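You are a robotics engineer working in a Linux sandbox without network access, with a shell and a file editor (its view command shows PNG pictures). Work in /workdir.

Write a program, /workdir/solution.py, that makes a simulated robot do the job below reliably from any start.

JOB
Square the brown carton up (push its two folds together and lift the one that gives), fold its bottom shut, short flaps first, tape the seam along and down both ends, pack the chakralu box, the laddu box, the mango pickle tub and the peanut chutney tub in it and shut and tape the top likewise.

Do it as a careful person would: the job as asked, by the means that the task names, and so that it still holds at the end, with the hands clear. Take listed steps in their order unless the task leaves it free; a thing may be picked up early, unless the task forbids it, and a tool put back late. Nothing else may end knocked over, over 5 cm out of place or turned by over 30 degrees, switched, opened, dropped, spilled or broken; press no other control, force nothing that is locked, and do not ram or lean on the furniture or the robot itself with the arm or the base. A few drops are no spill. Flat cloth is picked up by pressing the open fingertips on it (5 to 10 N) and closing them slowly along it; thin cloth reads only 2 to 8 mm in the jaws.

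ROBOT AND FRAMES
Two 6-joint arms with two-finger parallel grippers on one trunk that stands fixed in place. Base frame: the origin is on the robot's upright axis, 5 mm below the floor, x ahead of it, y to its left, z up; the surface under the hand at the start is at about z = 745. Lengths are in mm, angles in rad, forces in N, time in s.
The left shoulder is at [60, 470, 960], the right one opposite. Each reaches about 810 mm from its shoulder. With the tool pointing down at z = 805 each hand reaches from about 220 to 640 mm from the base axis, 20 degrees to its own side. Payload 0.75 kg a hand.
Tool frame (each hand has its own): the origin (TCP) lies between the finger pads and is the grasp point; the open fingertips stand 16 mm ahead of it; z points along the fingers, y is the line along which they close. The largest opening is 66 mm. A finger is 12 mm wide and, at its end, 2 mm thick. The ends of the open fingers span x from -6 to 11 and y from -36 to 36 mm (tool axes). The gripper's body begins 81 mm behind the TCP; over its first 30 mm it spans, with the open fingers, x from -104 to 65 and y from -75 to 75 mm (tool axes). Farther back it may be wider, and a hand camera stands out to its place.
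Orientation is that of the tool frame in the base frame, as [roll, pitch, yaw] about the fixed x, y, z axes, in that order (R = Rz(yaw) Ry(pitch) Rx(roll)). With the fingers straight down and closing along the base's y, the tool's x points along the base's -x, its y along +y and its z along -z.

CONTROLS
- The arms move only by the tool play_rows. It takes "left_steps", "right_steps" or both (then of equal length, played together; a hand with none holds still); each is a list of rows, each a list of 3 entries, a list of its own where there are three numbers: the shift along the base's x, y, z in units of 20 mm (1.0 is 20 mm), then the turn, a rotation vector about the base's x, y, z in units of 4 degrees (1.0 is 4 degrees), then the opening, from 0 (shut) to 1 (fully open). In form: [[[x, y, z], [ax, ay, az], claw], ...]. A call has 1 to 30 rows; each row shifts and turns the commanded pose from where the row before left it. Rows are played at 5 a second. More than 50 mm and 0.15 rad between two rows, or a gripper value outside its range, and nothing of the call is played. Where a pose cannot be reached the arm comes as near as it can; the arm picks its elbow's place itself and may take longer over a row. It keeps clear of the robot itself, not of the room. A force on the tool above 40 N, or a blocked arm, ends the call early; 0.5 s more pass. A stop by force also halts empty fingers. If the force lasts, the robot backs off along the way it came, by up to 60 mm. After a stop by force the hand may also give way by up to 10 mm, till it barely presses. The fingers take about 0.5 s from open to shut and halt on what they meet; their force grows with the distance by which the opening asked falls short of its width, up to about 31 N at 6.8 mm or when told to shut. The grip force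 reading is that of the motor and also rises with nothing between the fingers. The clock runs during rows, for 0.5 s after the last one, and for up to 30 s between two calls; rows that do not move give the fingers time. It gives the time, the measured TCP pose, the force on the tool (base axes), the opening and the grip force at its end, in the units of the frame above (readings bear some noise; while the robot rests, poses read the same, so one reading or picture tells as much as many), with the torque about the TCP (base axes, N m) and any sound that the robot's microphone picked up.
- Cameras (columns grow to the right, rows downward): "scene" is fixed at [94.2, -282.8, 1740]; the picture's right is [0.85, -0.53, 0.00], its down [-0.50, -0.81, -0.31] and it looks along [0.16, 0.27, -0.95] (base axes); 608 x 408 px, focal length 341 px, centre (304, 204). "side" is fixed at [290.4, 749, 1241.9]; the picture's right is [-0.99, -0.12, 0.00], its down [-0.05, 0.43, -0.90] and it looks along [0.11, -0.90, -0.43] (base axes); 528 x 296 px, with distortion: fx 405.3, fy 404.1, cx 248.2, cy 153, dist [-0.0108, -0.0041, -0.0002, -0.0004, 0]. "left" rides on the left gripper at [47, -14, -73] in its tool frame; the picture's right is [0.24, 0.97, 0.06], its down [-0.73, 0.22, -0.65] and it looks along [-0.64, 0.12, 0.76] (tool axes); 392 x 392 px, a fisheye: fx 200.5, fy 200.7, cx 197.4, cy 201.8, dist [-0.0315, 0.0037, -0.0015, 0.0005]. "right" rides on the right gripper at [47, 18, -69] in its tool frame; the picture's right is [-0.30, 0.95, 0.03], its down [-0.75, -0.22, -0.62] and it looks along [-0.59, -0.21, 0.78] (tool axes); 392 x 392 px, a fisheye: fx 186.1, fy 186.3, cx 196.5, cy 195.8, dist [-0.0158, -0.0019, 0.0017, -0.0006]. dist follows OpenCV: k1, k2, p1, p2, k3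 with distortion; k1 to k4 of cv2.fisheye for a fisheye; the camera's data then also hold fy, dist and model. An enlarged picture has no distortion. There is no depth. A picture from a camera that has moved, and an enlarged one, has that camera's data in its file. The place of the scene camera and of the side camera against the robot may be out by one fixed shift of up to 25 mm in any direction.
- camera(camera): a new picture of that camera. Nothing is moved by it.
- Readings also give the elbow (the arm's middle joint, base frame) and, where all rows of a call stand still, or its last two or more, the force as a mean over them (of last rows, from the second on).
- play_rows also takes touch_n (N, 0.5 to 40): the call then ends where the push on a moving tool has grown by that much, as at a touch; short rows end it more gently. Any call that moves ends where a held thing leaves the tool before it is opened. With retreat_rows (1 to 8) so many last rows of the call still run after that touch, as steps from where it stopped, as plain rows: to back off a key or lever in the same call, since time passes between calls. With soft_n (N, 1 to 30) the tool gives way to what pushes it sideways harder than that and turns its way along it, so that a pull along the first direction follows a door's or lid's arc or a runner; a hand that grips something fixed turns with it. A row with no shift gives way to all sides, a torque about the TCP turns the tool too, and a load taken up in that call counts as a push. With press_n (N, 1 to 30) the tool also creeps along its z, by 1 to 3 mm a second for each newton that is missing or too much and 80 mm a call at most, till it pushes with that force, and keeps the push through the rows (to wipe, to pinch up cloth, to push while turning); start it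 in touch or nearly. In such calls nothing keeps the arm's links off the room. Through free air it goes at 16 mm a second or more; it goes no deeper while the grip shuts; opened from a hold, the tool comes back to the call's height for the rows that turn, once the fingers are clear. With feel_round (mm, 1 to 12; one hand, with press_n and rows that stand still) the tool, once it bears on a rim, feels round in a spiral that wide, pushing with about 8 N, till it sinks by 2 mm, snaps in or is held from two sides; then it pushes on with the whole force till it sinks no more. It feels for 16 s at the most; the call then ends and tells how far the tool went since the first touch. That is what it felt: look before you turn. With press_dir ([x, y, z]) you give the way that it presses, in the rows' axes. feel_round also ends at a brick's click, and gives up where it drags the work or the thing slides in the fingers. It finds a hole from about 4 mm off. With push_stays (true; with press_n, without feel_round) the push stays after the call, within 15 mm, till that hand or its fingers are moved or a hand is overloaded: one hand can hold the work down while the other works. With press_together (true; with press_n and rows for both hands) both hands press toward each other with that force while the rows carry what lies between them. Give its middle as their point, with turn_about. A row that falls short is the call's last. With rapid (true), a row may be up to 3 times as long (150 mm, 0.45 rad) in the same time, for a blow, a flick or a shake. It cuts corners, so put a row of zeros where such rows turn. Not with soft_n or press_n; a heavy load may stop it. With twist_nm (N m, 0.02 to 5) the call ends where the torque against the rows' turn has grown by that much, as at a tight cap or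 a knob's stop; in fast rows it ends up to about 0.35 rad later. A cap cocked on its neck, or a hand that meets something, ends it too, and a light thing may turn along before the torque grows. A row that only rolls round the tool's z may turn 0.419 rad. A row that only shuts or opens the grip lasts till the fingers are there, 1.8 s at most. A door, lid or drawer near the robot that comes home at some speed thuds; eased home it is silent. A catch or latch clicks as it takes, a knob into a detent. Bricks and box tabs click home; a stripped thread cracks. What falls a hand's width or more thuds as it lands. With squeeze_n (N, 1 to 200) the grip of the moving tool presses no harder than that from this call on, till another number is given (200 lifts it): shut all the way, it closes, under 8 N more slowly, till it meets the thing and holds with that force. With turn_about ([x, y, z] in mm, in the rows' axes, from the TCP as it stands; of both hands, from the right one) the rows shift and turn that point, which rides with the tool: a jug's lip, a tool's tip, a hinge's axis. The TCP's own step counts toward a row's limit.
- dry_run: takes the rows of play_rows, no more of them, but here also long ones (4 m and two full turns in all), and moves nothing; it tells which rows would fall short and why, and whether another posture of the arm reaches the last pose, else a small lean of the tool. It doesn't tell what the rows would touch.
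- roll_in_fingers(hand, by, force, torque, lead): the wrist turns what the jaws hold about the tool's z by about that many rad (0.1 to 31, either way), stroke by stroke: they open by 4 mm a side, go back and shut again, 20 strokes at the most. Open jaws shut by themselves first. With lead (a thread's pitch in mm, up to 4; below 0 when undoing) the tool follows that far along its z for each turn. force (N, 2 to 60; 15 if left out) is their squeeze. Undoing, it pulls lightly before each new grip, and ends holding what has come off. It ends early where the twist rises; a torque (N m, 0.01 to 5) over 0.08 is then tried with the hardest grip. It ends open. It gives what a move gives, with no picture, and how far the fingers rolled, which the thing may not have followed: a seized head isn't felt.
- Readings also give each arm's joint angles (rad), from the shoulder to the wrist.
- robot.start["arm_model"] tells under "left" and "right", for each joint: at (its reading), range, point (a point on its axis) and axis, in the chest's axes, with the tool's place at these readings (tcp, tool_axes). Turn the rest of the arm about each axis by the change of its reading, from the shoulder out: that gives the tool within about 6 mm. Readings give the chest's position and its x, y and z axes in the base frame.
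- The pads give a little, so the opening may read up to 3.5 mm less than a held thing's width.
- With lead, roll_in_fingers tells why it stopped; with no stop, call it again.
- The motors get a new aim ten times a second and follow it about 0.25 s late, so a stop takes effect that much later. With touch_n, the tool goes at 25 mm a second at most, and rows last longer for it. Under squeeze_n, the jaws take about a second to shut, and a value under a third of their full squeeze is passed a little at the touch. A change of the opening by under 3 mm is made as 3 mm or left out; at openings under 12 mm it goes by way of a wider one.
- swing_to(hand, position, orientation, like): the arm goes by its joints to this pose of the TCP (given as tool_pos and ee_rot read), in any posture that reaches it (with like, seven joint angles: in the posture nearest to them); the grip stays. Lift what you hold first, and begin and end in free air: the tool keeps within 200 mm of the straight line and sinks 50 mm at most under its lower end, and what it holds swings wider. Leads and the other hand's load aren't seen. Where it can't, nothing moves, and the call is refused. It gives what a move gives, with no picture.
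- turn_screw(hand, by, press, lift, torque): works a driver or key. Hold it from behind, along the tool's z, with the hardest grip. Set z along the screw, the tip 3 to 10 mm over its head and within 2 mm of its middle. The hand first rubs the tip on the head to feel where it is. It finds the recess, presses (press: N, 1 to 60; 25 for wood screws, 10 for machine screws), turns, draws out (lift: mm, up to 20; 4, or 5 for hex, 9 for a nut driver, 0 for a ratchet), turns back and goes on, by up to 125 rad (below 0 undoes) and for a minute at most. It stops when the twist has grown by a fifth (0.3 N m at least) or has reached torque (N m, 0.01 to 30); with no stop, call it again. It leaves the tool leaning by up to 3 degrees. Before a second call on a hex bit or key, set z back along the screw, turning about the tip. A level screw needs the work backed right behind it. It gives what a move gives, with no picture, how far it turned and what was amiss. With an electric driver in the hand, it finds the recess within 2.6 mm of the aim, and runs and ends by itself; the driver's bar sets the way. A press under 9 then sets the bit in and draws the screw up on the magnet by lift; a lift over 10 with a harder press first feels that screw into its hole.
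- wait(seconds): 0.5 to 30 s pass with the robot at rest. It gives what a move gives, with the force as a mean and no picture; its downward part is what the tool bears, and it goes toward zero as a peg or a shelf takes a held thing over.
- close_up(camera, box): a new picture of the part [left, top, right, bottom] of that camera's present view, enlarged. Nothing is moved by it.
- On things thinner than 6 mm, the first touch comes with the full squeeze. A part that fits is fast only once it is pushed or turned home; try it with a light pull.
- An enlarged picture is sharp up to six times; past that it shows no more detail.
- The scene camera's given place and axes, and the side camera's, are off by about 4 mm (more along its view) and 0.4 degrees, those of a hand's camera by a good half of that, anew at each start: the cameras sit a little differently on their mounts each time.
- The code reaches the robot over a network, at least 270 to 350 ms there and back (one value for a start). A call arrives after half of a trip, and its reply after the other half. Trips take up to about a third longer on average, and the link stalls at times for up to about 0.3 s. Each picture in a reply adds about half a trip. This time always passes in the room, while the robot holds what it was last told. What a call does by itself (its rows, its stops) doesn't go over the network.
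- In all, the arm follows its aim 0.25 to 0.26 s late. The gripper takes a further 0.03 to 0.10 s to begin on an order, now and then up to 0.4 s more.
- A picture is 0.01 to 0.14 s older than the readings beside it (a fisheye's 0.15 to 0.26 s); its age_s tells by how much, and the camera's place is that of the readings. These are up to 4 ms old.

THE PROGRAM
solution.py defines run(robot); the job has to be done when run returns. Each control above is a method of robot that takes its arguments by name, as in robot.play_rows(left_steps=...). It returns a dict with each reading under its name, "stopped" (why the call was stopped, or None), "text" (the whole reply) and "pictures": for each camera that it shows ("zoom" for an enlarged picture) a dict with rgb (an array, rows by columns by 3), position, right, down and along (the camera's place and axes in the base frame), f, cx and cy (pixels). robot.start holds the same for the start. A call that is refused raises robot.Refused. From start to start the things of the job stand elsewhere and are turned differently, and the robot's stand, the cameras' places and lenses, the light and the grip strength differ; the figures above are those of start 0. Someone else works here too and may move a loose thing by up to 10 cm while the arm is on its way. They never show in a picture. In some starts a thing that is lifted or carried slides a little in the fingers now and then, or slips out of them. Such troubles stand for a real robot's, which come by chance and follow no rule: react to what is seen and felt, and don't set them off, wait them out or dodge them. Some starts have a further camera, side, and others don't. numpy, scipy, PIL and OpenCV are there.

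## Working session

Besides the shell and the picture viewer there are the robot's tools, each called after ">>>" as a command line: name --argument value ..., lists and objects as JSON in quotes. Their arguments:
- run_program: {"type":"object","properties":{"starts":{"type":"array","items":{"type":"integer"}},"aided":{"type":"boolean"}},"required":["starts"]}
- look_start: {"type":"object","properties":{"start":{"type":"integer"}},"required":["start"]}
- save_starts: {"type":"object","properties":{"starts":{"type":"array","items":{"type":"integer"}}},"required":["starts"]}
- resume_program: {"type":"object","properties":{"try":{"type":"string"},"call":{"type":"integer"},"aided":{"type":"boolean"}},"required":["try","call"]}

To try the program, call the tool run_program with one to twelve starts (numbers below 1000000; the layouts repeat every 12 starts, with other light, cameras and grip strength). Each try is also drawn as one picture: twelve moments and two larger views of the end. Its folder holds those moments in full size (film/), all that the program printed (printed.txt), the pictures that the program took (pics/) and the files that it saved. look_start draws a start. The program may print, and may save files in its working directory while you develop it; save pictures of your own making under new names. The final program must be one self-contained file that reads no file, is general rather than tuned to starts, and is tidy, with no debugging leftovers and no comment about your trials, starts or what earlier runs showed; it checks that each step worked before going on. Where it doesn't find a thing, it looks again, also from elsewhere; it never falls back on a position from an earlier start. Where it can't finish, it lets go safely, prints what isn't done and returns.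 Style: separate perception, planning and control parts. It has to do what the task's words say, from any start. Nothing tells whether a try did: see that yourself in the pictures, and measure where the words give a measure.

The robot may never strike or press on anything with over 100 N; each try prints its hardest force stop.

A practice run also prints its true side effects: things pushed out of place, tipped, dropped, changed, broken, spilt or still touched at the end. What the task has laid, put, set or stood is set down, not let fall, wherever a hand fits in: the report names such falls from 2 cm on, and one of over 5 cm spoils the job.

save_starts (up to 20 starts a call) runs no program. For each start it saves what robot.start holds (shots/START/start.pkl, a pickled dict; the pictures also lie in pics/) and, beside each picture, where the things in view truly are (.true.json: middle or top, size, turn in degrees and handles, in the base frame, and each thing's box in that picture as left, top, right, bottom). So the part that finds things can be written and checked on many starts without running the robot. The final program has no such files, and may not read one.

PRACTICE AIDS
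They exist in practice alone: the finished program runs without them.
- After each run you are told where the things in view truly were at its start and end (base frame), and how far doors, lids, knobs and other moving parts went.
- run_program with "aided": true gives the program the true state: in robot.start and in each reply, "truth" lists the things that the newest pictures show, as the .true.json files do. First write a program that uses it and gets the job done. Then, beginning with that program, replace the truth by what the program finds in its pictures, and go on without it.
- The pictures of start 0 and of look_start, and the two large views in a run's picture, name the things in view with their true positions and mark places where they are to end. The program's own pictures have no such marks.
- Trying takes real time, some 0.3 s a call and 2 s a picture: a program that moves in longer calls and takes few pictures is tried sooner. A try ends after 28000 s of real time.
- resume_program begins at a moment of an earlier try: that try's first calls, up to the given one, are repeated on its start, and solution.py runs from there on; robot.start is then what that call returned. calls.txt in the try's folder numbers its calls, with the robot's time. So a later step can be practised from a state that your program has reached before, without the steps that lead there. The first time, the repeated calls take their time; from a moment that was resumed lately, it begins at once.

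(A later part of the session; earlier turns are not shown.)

View /workdir/v/m.png

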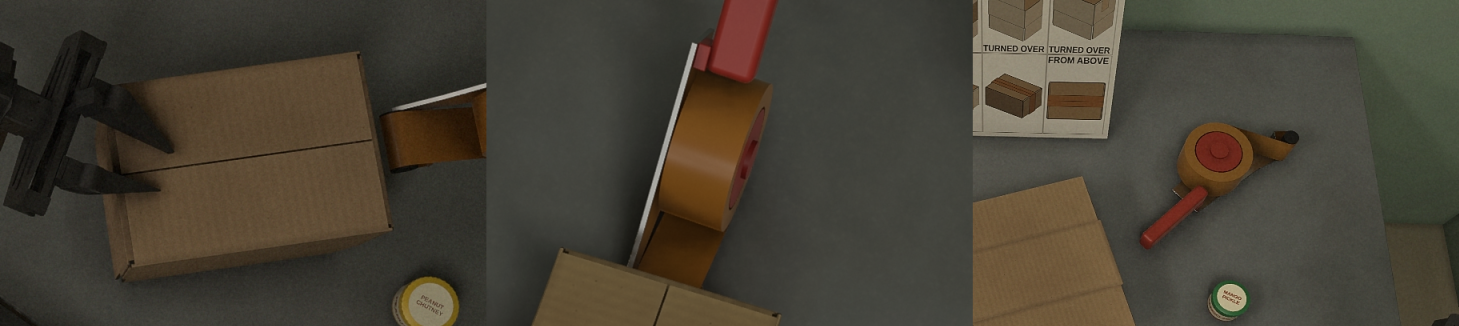

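```bash
cd /workdir && wc -l s/*.py && ls && cat b.sh && cat fl.sh lg.sh tp.sh
```

```text
   175 s/a_geo.py
   272 s/b_models.py
   195 s/c_vision.py
   111 s/d_eyes.py
   185 s/e_room.py
   211 s/f_strokes.py
   188 s/g_control.py
   543 s/h_job.py
   141 s/z_dev.py
  2021 total
__pycache__
b.sh
c1.py
cal.pkl
cal073.pkl
cal1.py
cal2.py
extra.json
fake.py
fd.py
fd.sh
fk.py
fl.sh
fr.py
go.sh
last.sh
lg.sh
mk.sh
mont.py
nl.py
ol.py
old
p2.py
pics
pv.py
runs
s
shots
solution.py
src
st.py
start0
sub.py
t1.py
t10.py
t11.py
t12.py
t13.py
t14.py
t15.py
t16.py
t17.py
t18.py
t19.py
t2.py
t20.py
t3.py
t4.py
t5.py
t6.py
t7.py
t8.py
t9.py
tc.py
tg.py
tg2.py
tips.py
tl.py
tp.sh
tq.py
tr.py
tt.py
tw.py
v
x
#!/bin/bash
# b.sh final | b.sh [STOP [RUN CALL]] : builds solution.py (dev build: logs, stop before the step named STOP or at the first 'fail', resume state)
cd /workdir; python3 - "$@" <<'P'
import sys,glob,base64
a=sys.argv[1:]; s='\n\n'.join(open(f).read() for f in sorted(glob.glob('s/[a-h]_*.py')))
if a[:1]!=['final']:
    s+='\n\n'+open('s/z_dev.py').read()
    if a and a[0]: s+='STOP = %r\n'%a[0]
    if len(a)>1: s+='STATE = %r\n'%base64.b64encode(open(glob.glob(f'runs/{a[1]}*/state_{a[2]}.pkl')[0],'rb').read()).decode()
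compile(s,'solution.py','exec'); open('solution.py','w').write(s); print(len(s.split('\n')),'lines')
P
#!/bin/bash
# fl.sh RUN : failures per start
for d in runs/$1_*; do echo -n "${d#runs/*_start}: "; grep '!! Trying' $d/log.txt | sed 's/!! Trying to //; s/; the commanded.*//; s/stopped in row//; s/the //g' | cut -c1-${W:-75} | tr '\n' '|'; echo; done
#!/bin/bash
# lg.sh [FROM_LINE [RUN]] : log of the newest (or named) run
d=$(ls -dt /workdir/runs/${2:-}* | head -1); tail -n +${1:-1} $d/log.txt | sed 's/  */ /g; s/\[ /[/g; s/\. / /g; s/\.\]/]/g' | cut -c1-${W:-190}
#!/bin/bash
# tp.sh RUN : compact taping log
./lg.sh 0 $1 | grep -E "held gun|roller err|right end|first half|second half|left end|cut r|taped|heard|== tape" | grep -v "^#[0-9]* at" | sed -E 's/\| c.*//; s/play_rows heard: //; s/ w2[01]//; s/(right end|first half|second half|left end|cut) r \[[^]]*\]/\1/; s/roller \[/[/; s/\[\[.*//; s/^#[0-9]* (rip|snap|roller|taped|[a-z]* (end|half))/\1/; s/rip,? ?/r/g' | tr '\n' ';' | sed 's/#\([0-9]*\) held gun/\n#\1 /g'; echo
```

```bash
cd /workdir && cat s/h_job.py
```

```text
# =========================================================================== job

def station(x, y, yaw):
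    return BASE.moved((x, y, 0), yaw)


def best_of(plan, cases):
    """The ways that plan gives for the first of the cases that is good enough, or else for the best one."""
    best, best_merit, failure = None, -np.inf, NoRoom('there is no free place')
    for case in cases:
        try:
            ways = plan(*case)
        except NoRoom as error:
            failure = error
            continue
        merit = min(way.merit for way in ways)
        if merit > best_merit:
            best, best_merit = ways, merit
        if merit > 10:
            break
    if best is None:
        raise failure
    return best


class Worker:
    """What the steps of the job have in common: looking for things, getting at them, and moving them."""
    MIDDLE, TAPING = station(421, -110, -57.5), station(410, -176, -51.5)

    def __init__(self, robot):
        self.rig = Rig(robot)
        self.room, (self.left, self.right) = self.rig.room, self.rig.hands
        self.eyes, self.things = Eyes(robot, self.room), self.room.things
        self.load, self.gun_home, self.gun_place = None, None, None

    @property
    def carton(self):
        return self.things['carton']

    def nearest_hand(self, point):
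        return min(self.rig.hands, key=lambda hand: math.dist(point, hand.arm.shoulder))

    def views_from(self, hand, postures):
        """The joint readings and the hand camera's view in each of the postures."""
        views = []
        for posture in postures:
            self.rig.travel(hand, posture, 1.0)
            self.rig.wait()
            views.append((hand.joints, self.eyes.from_hand(hand)))
        self.rig.park(hand)
        return views

    def seek(self, name, *guesses):
        """Finds a thing: where it is guessed to be, else anywhere in the scene camera's view, else with the hands' cameras."""
        if isinstance(guesses[0], Gun):
            guesses = [resting for guess in guesses for resting in guess.restings(self.room.table)]
        if self.eyes.find(name, *guesses):
            return
        self.rig.park(*(hand for hand in self.rig.hands if not hand.held))
        if self.eyes.scan(name, guesses, self.eyes.tiles()) and self.eyes.find(name, self.things[name]):
            return
        if 'carton' in self.things and self.carton.encloses(guesses[0]) and self.things.get(name) is guesses[0]:
            return  # it was let go in the carton, whose walls hide it
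        for middle in [guesses[0].origin] + self.eyes.TILES:
            hand = next((self.rig.hands[hand is self.left] for hand in self.rig.hands if hand.held), self.nearest_hand(middle))
            views = self.views_from(hand, self.room.viewpoints(hand, middle, 2, distances=(330, 400)))
            if self.eyes.scan(name, guesses, [(middle, view) for _, view in views]):
                return
        raise Failed(f'the {name} is nowhere to be seen')

    def has_moved(self, name, before):
        """Finds a thing again. If someone has moved the gun from its place, it belongs where they left it."""
        self.seek(name, before)
        moved = not self.things[name].near(before, 8, 4)
        if moved and isinstance(before, Gun) and before.near(self.gun_home, 20, 10):
            self.gun_home = self.things[name]
        return moved

    def look_round(self):
        """Finds again whatever seems to have moved, and tells whether anything has."""
        return any([self.has_moved(name, self.things[name]) for name in self.eyes.moved_things()])

    def approach(self, plan):
        """Takes the hands to the beginning of the ways that plan gives. What is in the way is set aside first."""
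        for _ in range(6):
            ways = plan()
            blockers = sorted(name for way in ways for name in way.blockers)
            if blockers:
                try:
                    self.set_aside(blockers[0], ways)
                except NoRoom:
                    with self.room.leaving(blockers[0]):
                        return self.approach(plan)
                continue
            for way in ways:
                self.rig.travel(way.hand, way.path[0], way.poses('ready')[0].grip)
            if not self.look_round() and all(np.allclose(way.hand.aim, way.path[0]) for way in ways):
                return ways
        raise Failed('the way could not be cleared')

    def hover(self, name, plan):
        """Takes a hand to just above a thing, by a way that is told in the thing's frame, and sees that it is still there."""
        def in_place():
            self.rig.wait()
            return self.eyes.locate(name, [(self.eyes.from_hand(way.hand), way.frame)], 20, 9, sure=0.35) and self.things[name].near(way.frame, 10, 6)

        for _ in range(3):
            way, = self.approach(plan)
            if in_place():
                way.frame = self.things[name]
                self.rig.arrive([way], 'over', 50, within=1.5)
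                if in_place():
                    return way
                self.rig.perform([way], 'ready', 60)
            self.rig.park()
            self.has_moved(name, way.frame)
        raise Failed(f'the {name} was not seen under the hand')

    def grasp(self, name, plan):
        """Shuts a hand on a thing and lifts it."""
        way = self.hover(name, plan)
        hand, thing = way.hand, way.frame
        self.rig.perform([way], 'reach', 40)
        if hand.tool.origin[2] > hand.goal.origin[2] + 8:
            raise Failed(f'the fingers did not get down beside the {name}')
        del self.things[name]
        self.load, hand.held, hand.weight = (name, way), way.poses('reach')[0].inner(thing), 0.0
        self.rig.jaws(hand, 0.0, squeeze_n=thing.SQUEEZE)
        self.rig.wait()
        if hand.has_lost_hold:
            raise Failed(f'the jaws missed the {name}')
        hand.weight = 0.6 * thing.WEIGHT * way.lifts
        self.rig.perform([way], 'lift', 55, 20)
        hand.weight /= 0.6
        return way

    def release(self):
        """Opens the jaws that hold the load, and takes it to rest where it is."""
        name, way = self.load
        hand = way.hand
        thing = hand.tool.outer(hand.held)
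        self.things[name] = thing.restings(self.room.table + 2 * CARD * self.carton.encloses(thing))[0]
        self.load, hand.held = None, None
        self.rig.jaws(hand, way.poses('ready')[0].grip)
        self.rig.jaws(hand, hand.grip, squeeze_n=200)

    def put_back(self):
        """Sets the load down where it was taken from."""
        name, way = self.load
        hand, poses = way.hand, way.poses('lift')
        strides = [hand.goal.strides(pose, 25, 10) for pose in poses]
        if min(strides) > 1:
            self.rig.travel(hand, hand.arm.posture(poses[-1], way.path[-1]))
        else:
            poses = poses[:1 + strides.index(1)]
        hand.weight *= 0.6
        self.rig.trace({hand: poses[::-1]}, 55, 20)
        self.release()
        self.rig.perform([way], 'ready', 60)
        self.rig.park()
        self.seek(name, self.things[name])

    def withdraw(self):
        """After a failure: frees the hands, puts back what they hold, and parks them."""
        name = self.load and self.load[0]
        for hand in self.rig.hands:
            thing = hand.held and hand.tool.outer(hand.held)
            if thing and (hand.has_lost_hold or thing.lies_flat and thing.solid().lowest() < self.room.table + 12):
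                self.release()
        for hand in self.rig.hands:
            self.rig.back_off(hand)
        self.rig.park(*(hand for hand in self.rig.hands if not hand.held))
        if self.load:
            self.put_back()
        elif name:
            self.seek(name, self.things[name])

    def move(self, name, plan):
        """Grasps a loose thing, takes it along the way that plan gives, and sees where it has got to."""
        with self.room.leaving(name):
            way = self.grasp(name, plan)
        self.rig.perform([way], 'carry', 60)
        self.release()
        self.rig.perform([way], 'leave', 60)
        self.rig.park()
        self.seek(name, self.things[name], way.frame)

    def lay_gun_flat(self):
        """Takes a gun that has slipped back to where it was taken from. If it lies on its face, it is stood up first."""
        def plan(goal):
            gun, handle = self.things['tape gun'], vec(-70, -17, 0)
            up, turn = gun.axes[2], wrap(goal.yaw - gun.yaw)
            if up[2] < -0.5:
                choices = [gun.moved(-pull * X) for pull in (0, 80)], [handle], (72, -72), (0, 45, -45, 90, -90), [0]
            else:
                choices = [goal], [Gun.ROLL + 34 * up - 2 * UP], [math.copysign(55, -up[1])], (turn, turn - math.copysign(360, turn)), (0, 55)
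            return [self.room.choose(self.nearest_hand(gun.origin), gun, laying_the_gun_down, [gun], [self.room.table], *choices, (0, 0.4, -0.3), (1, -1),
                                     touching=['tape gun'], takes=gun)]

        for _ in range(4):
            if self.things['tape gun'].lies_flat:
                return
            goals = list(itertools.islice(self.free_places('tape gun', (0, -30, -60), self.gun_place), 0, 300, 5))
            self.move('tape gun', lambda: best_of(plan, [(goal,) for goal in goals]))
        raise Failed('the tape gun could not be laid flat')

    def shift(self, name, goals):
        """Moves a loose thing to the first of the goals that suits. Goods are lifted a little; the gun is drawn over the table."""
        def plan(goal):
            thing = self.things[name]
            lift, hand = 55 * isinstance(thing, Good), self.nearest_hand(thing.origin)
            return [self.room.choose(hand, thing, shifting, [thing.inner(goal)], [lift], grasps_of(thing, (0, 26, -20)), touching=[name], takes=thing)]

        self.move(name, lambda: best_of(plan, [(goal,) for goal in goals]))

    def make_handy(self, name, plan, carton):
        """Shifts a thing if it lies awkwardly for the way that plan gives for it, with the carton standing so."""
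        def handy(thing):
            try:
                way, = plan(thing)
            except NoRoom:
                return False
            way.hemmed(Room.gaps(way.swept, {'carton': carton.solid()}))
            return way.ease > 0.1 and way.gap > 3

        if not handy(self.things[name]):
            self.shift(name, list(itertools.islice(filter(handy, self.free_places(name, (0, 15, -15, 30, -30))), 6)))

    def take(self, name, plan):
        self.make_handy(name, plan, self.carton)
        return self.grasp(name, lambda: plan(self.things[name]))

    def free_places(self, name, turns=(0,), about=None):
        """Places to which a loose thing may go, nearest first. It comes no nearer to the table's edge than is known to be safe."""
        thing, solids = about or self.things[name], self.room.solids(name, 'table').values()
        places = (thing.moved(rot(UP, azimuth) @ X * distance, turn) for distance in range(0, 310, 30) for turn in turns
                  for azimuth in range(0, 360, 30 if distance else 360))
        return (place for place in places if place.origin[0] > min(thing.origin[0] - 1, 360)
                and min(solid.distance(place.rim()).min() for solid in solids) > (35 if about or isinstance(thing, Good) else 15))

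    def set_aside(self, name, ways):
        if self.load:
            raise NoRoom(f'the {name} is in the way')
        swept = np.vstack([way.swept for way in ways])
        self.rig.park()
        places = (place for place in self.free_places(name) if (place.solid().distance(swept[:, :3]) - swept[:, 3]).min() > 20
                  and np.linalg.norm((place.rim() - self.MIDDLE.origin)[:, :2], axis=1).min() > 240)
        self.shift(name, list(itertools.islice(places, 24)))

    def carry(self, goals):
        """Takes the carton between both hands to the first of the goals that suits.
        A goal is a station, a roll about the carton's length, and a lift."""
        def plan(goal, roll, lift):
            stages = moving_carton(self.carton, goal, roll, lift)
            sweeps = np.insert(np.vstack([stage.rim() for stage in stages[2:]]), 3, 2.0, axis=1)
            pairs, ways = (0, 180, -20, 160, 20, 200, -40, 140, 40, 220)[:10 if roll else 2], []
            for hand in (self.right, self.left):
                leans = (0.24,) if roll else (0.8, 1.2) if hand is self.right and self.carton.flaps.any() else (0.24, 0.3)
                ways.append(self.room.choose(hand, BASE, clasping, [stages], [-hand.side], [27 if roll else 41], pairs, leans, (0.2, 0.0), sweeps=sweeps))
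            ways[0].stages = stages
            return ways

        ways = self.approach(lambda: best_of(plan, goals))
        first, *_, last = ways[0].stages
        self.rig.perform(ways, 'press', 30)
        self.rig.perform(ways, 'carry', 40, 18)
        self.things['carton'] = last
        self.rig.perform(ways, 'leave', 30)
        self.seek('carton', last, first.but(origin=last.origin, axes=rot(UP, last.yaw - first.yaw) @ first.axes).rested(self.room.table), first)
        self.rig.park()

    def bring(self, goal):
        """Has the carton stand at a station, with the end that is to be worked on uppermost."""
        for _ in range(6):
            if self.carton.roll:
                rolls = (-90, 90) if abs(self.carton.roll) == 180 else (-self.carton.roll,)
                self.carry([(station(*place), roll, lift) for lift in (14, 48) for place in ROLLING for roll in rolls])
            elif goal is None or self.carton.near(goal, 8, 2.5):
                return
            else:
                self.carry([(goal, 0, 0)])
        raise Failed('the carton could not be brought to its place')


ROLLING = [(415, -30, -70), (415, -30, -80), (415, -30, -90), (440, -30, -80), (390, -30, -80)]


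class Job(Worker):
    """The steps of the job. Each of them checks its result, and is tried anew if it fails."""
    TRIES = 8

    def __init__(self, robot):
        super().__init__(robot)
        self.tried, self.packed = 0, []
        self.todo = [('find the carton and calibrate the arms', self.calibrate), ('find the other things', self.survey),
                     ('square the carton up', self.square), *self.shutting('bottom'), ('turn the carton over', self.turn_over),
                     *((f'pack the {name}', self.pack, name) for name in GOODS), *self.shutting('top'), ('put the tape gun back', self.tidy)]

    def shutting(self, end):
        return [(f"fold the {end}'s short flaps", self.fold_short_flaps), (f"fold the {end}'s far flap", self.fold_far_flap),
                (f"fold the {end}'s near flap", self.fold_near_flap), (f'tape the {end}', self.tape)]

    def do(self):
        while self.todo and self.attempt(*self.todo[0]):
            self.todo.pop(0)
        if self.todo:
            self.attempt('let go', self.withdraw)
        print('Not done: ' + '; '.join(step[0] for step in self.todo) + '.' if self.todo else 'The carton is packed and taped.')

    def attempt(self, title, step, *arguments):
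        for self.tried in range(self.TRIES):
            try:
                if self.tried:
                    self.recover()
                step(*arguments)
                return True
            except Failed as failure:
                print(f'Trying to {title}: {failure}.')
        return False

    def recover(self):
        self.withdraw()
        if self.gun_home:
            self.look_round()
            self.lay_gun_flat()

    def calibrate(self):
        """Finds the flat carton, and from both hands' views of it how the arms, the cameras and the table truly stand."""
        for hand in self.rig.hands:
            self.rig.swing(hand, hand.aim)
        self.rig.park()
        self.eyes.locate('leaflet', [(self.eyes.overhead(vec(720, 0, 850)[None], 420), Leaflet((690, 0, TABLE), rot(UP, -90)))], 280, 180)
        flat = Carton((410, -40, 0), rot(UP, -90) @ rot(X, 90), Carton.FLAT)
        self.seek('carton', *(flat.rested(TABLE + rise) for rise in (0, -13, 13, -26, 26)))
        shots = {hand.calibration: self.views_from(hand, self.room.viewpoints(hand, self.carton.origin, 14)) for hand in self.rig.hands}
        (carton, offsets, calibrations), counts = calibrate(self.carton, self.eyes.around([self.carton], 40), shots)
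        if counts[:, 0].sum() < 0.85 * counts[:, 1].sum():
            raise Failed('the views of the carton do not agree')
        self.things['carton'], self.eyes.offsets, self.room.table = carton, offsets, carton.solid().lowest()
        self.left.calibration, self.right.calibration = calibrations

    def survey(self):
        if 'leaflet' in self.things:
            self.eyes.find('leaflet', self.things['leaflet'].rested(self.room.table))
        tiles = self.eyes.tiles()
        for name, thing in {'tape gun': Gun(BASE.origin, BASE.axes), **GOODS}.items():
            guess = self.MIDDLE.outer(thing).rested(self.room.table)
            self.seek(name, self.things[name] if self.eyes.scan(name, [guess], tiles) else guess)
        self.gun_home = self.gun_place = self.things['tape gun']

    def square(self):
        def plan(v, drift):
            wall = station(*self.carton.point(-WIDTH / 2 * vec(cos(self.carton.skew), sin(self.carton.skew), 0))[:2], self.carton.yaw).moved(UP * self.room.table)
            rise = (0, 1.5, -1.5)[self.tried % 3]
            return [self.room.choose(hand, wall, squaring, [-hand.side], [self.carton.skew], [v], [drift], [rise], (-1, 1), touching=('carton', 'table'))
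                    for hand in self.rig.hands]

        def tip(way):
            return way.frame.local(way.hand.tool.point(Pose.TIP))

        def span():
            return math.dist(*map(tip, ways))

        def standing(skew, u):
            return ways[0].frame.outer(self.carton.but(origin=X * (u + WIDTH / 2 * cos(skew)), axes=rot(X, 90), skew=skew)).rested(self.room.table)

        rig = self.rig
        if self.carton.skew > 78:
            return
        ways = self.approach(lambda: best_of(plan, itertools.product((-15, 15, -40, 40), (60, 30, 0))))
        rig.perform(ways, 'lower', 30)
        rig.feel({way.hand: -1.5 * UP for way in ways})
        for way in ways:
            way.frame = way.frame.moved(UP * tip(way)[2])
        rig.perform(ways, 'hover', 40)
        rig.arrive(ways, 'level', 20, within=0.6)
        rig.feel({way.hand: 1.5 * way.hand.side * way.frame.axes[:, 0] for way in ways})
        for way in ways:
            way.frame = way.frame.moved(way.frame.axes[:, 0] * (tip(way) - way.phases['squeeze'][0].point(Pose.TIP))[0])
        rig.perform(ways, 'squeeze', 20)
        if self.carton.skew < 25 and span() < LENGTH + WIDTH - 35:
            raise Failed('a fingertip slid off its fold')
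        rig.perform(ways, 'lift', 40)
        if self.carton.skew < 25 and span() > LENGTH + WIDTH - 6:
            rig.trace({way.hand: way.poses('ready', 'hover', 'level', 'squeeze', 'lift')[::-1] for way in ways}, 40)
            raise Failed('the folds did not part')
        rig.perform(ways, 'raise', 40)
        rig.perform(ways, 'straddle', 30)
        rig.perform(ways, 'hold', 40)
        u = tip(ways[0])[0] + END
        self.things['carton'] = standing(88, u)
        rig.perform(ways, 'give way', 100)
        rig.park(self.left)
        rig.perform(ways, 'bend', 40)
        rig.wait(2)
        rig.perform(ways, 'leave', 30)
        rig.park()
        self.seek('carton', *(standing(skew, u) for skew in (88, 78, 98, 66, 50, 30, 15, Carton.FLAT)))
        if self.carton.skew < 78:
            raise Failed('the carton has sprung back')

    def check_flaps(self, flaps, expected, least):
        self.things['carton'], before = self.carton.folded(flaps, expected), self.carton
        self.rig.park()
        self.seek('carton', self.carton, before)
        angles = self.eyes.flap_angles(*flaps)
        if min(angles) < least:
            self.things['carton'] = self.carton.folded(flaps, angles)
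            raise Failed('a flap has sprung back')
        self.things['carton'] = self.carton.folded(flaps, expected)

    def fold_short_flaps(self):
        """Folds both short flaps right in, and holds them there till they have lost their spring."""
        self.bring(self.MIDDLE)
        ways = self.approach(lambda: [self.room.choose(hand, self.carton, folding_a_short_flap, [-hand.side], (1, -1), (0, 0.15, -0.15, 0.3, -0.3))
                                      for hand in self.rig.hands])
        self.rig.perform(ways, 'fold', 30)
        self.rig.wait(25)
        self.rig.perform(ways, 'leave', 30)
        self.check_flaps([LEFT, RIGHT], 80, least=68)

    def fold_far_flap(self):
        rig = self.rig
        self.bring(self.MIDDLE)
        push, wedge = self.approach(lambda: [self.room.choose(self.left, self.carton, folding_the_far_flap, (1, -1), (0, -0.15, -0.3)),
                                             self.room.choose(self.right, self.carton, wedging_the_short_flaps)])
        rig.perform([wedge], 'lower', 50)
        rig.perform([wedge], 'wedge', 15)
        rig.jaws(self.right, 1.0)
        rig.perform([push], 'fold', 12)
        rig.jaws(self.right, 0.4)
        rig.perform([wedge], 'leave', 100)
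        rig.wait(15)
        rig.perform([push], 'leave', 40)
        self.check_flaps([FAR], 52, least=40)

    def fold_near_flap(self):
        rig = self.rig
        self.bring(self.MIDDLE)
        push, brace = ways = self.approach(lambda: [self.room.choose(self.right, self.carton, folding_the_near_flap, (1, -1)),
                                                    self.room.choose(self.left, self.carton, bracing_the_far_wall, (1, -1), (-0.45, -0.35))])
        rig.perform(ways, 'touch', 30)
        (stand,), outward, lean = brace.poses('touch'), self.carton.axes[:, 1], 0.0
        for pose in push.poses('fold'):
            lean = np.clip(lean + (self.left.tool.origin - stand.origin) @ outward, -3, 25)  # the soft arm must not yield
            rig.trace({self.right: [pose], self.left: [stand.moved(-lean * outward)]}, 8)
        rig.wait(15)
        rig.perform(ways, 'leave', 30)
        self.check_flaps([NEAR], 52, least=38)

    def lay_tape(self):
        """Makes one pass with the gun, while the other hand holds the flaps down."""
        rig, force = self.rig, 5.0 + self.tried % 3
        roller, holder = self.approach(lambda: [self.room.choose(self.right, self.carton, taping, [self.right.held], [force]),
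                                                self.room.choose(self.left, self.carton, holding_the_flaps_down, (1, -1), (-28, -35))])
        rig.perform([holder], 'hold', 30)
        loose, shut = self.carton, self.carton.folded([NEAR, RIGHT, FAR, LEFT], 90)
        if not self.eyes.locate('carton', [(self.eyes.around([shut], 40), shut)], 25, 8):
            raise Failed('the flaps did not go down')
        self.things['carton'] = self.carton.but(flaps=loose.flaps)
        self.right.held = self.eyes.held_gun(self.right)
        roller = self.room.choose(self.right, self.carton, taping, [self.right.held], [force])
        rig.perform([roller], 'right end', 20, 12)
        rig.heard = ''
        rig.perform([roller], 'first half', 20, 12)
        if rig.heard.count('rip') < 2:
            raise Failed('no tape was heard to come off the roll')
        self.things['carton'] = self.carton.but(flaps=shut.flaps)
        rig.perform([holder], 'give way', 35)
        rig.perform([roller], 'second half', 20, 12)
        rig.perform([roller], 'left end', 20, 12)
        rig.perform([roller], 'cut', 40, 15)
        rig.perform([holder], 'leave', 80)

    def is_taped(self):
        if not self.eyes.taped(self.eyes.around([self.carton]), [(u, 0, LONG_HINGE + CARD / 2) for u in range(-102, 103, 6)]):
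            return False
        for hand in self.rig.hands:
            end = -hand.side
            postures = self.room.viewpoints(hand, self.carton.point((end * END, 0, 30)), 1, self.carton.yaw + 90 + 90 * end + vec(0, -25, 25), (25, 40), (150, 190))
            for _, view in self.views_from(hand, postures):
                if not self.eyes.taped(view, [(end * END, 0, z) for z in range(8, 45, 6)]):
                    return False
        return True

    def tape(self):
        def lifting(gun):
            return [self.room.choose(self.right, gun, lifting_the_gun, (1, -1), (0, 30, -30), (0, -60, 60, -120), (0, -60, 60), touching=['tape gun'], takes=gun)]

        if self.carton.flaps[0].min() == 90 and self.is_taped():
            return
        self.make_handy('tape gun', lifting, self.carton.but(origin=self.TAPING.origin, axes=self.TAPING.axes).rested(self.room.table))
        self.bring(self.TAPING)
        self.gun_place = self.take('tape gun', lifting).frame
        self.lay_tape()
        self.rig.park(self.left)
        self.put_back()
        self.seek('carton', self.carton)
        if not self.is_taped():
            raise Failed('the tape does not run all the way')

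    def turn_over(self):
        if self.carton.flaps[0].any():
            self.things['carton'] = self.carton.flipped()
        self.bring(None)

    def put_in(self, name):
        good = self.things[name]
        hand = self.nearest_hand(good.origin)

        def put():
            return best_of(lambda column, row: [self.room.choose(hand, self.carton, putting_in, [good], [hand.side], [column], [row])],
                           free_slots(good, self.packed))

        self.bring(station(407, 80 * hand.side, 4 * hand.side - 90) if good.is_tub else station(403, 37 * hand.side, 10 * hand.side - 90))
        put()
        self.take(name, lambda thing: [self.room.choose(hand, thing, picking_up, grasps_of(thing), touching=[name])])
        way, = self.approach(put)
        self.rig.perform([way], 'lower', 40)
        self.release()
        self.rig.trace({hand: [pose.but(grip=1.0) for pose in way.poses('lower')[::-1]]}, 60)
        self.rig.park()
        self.seek('carton', self.carton)
        self.seek(name, self.things[name])

    def pack(self, name):
        if not self.carton.encloses(self.things[name]):
            self.put_in(name)
        if not self.carton.encloses(self.things[name]):
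            raise Failed(f'the {name} lies outside the carton')
        self.packed.append(self.carton.inner(self.things.pop(name)))

    def tidy(self):
        self.look_round()
        if not self.things['tape gun'].near(self.gun_home, 25, 17):
            self.bring(self.MIDDLE)
            self.shift('tape gun', [self.gun_home])
        if not self.things['tape gun'].near(self.gun_home, 35, 22):
            raise Failed('the tape gun is not where it was')


def run(robot):
    Job(robot).do()
```

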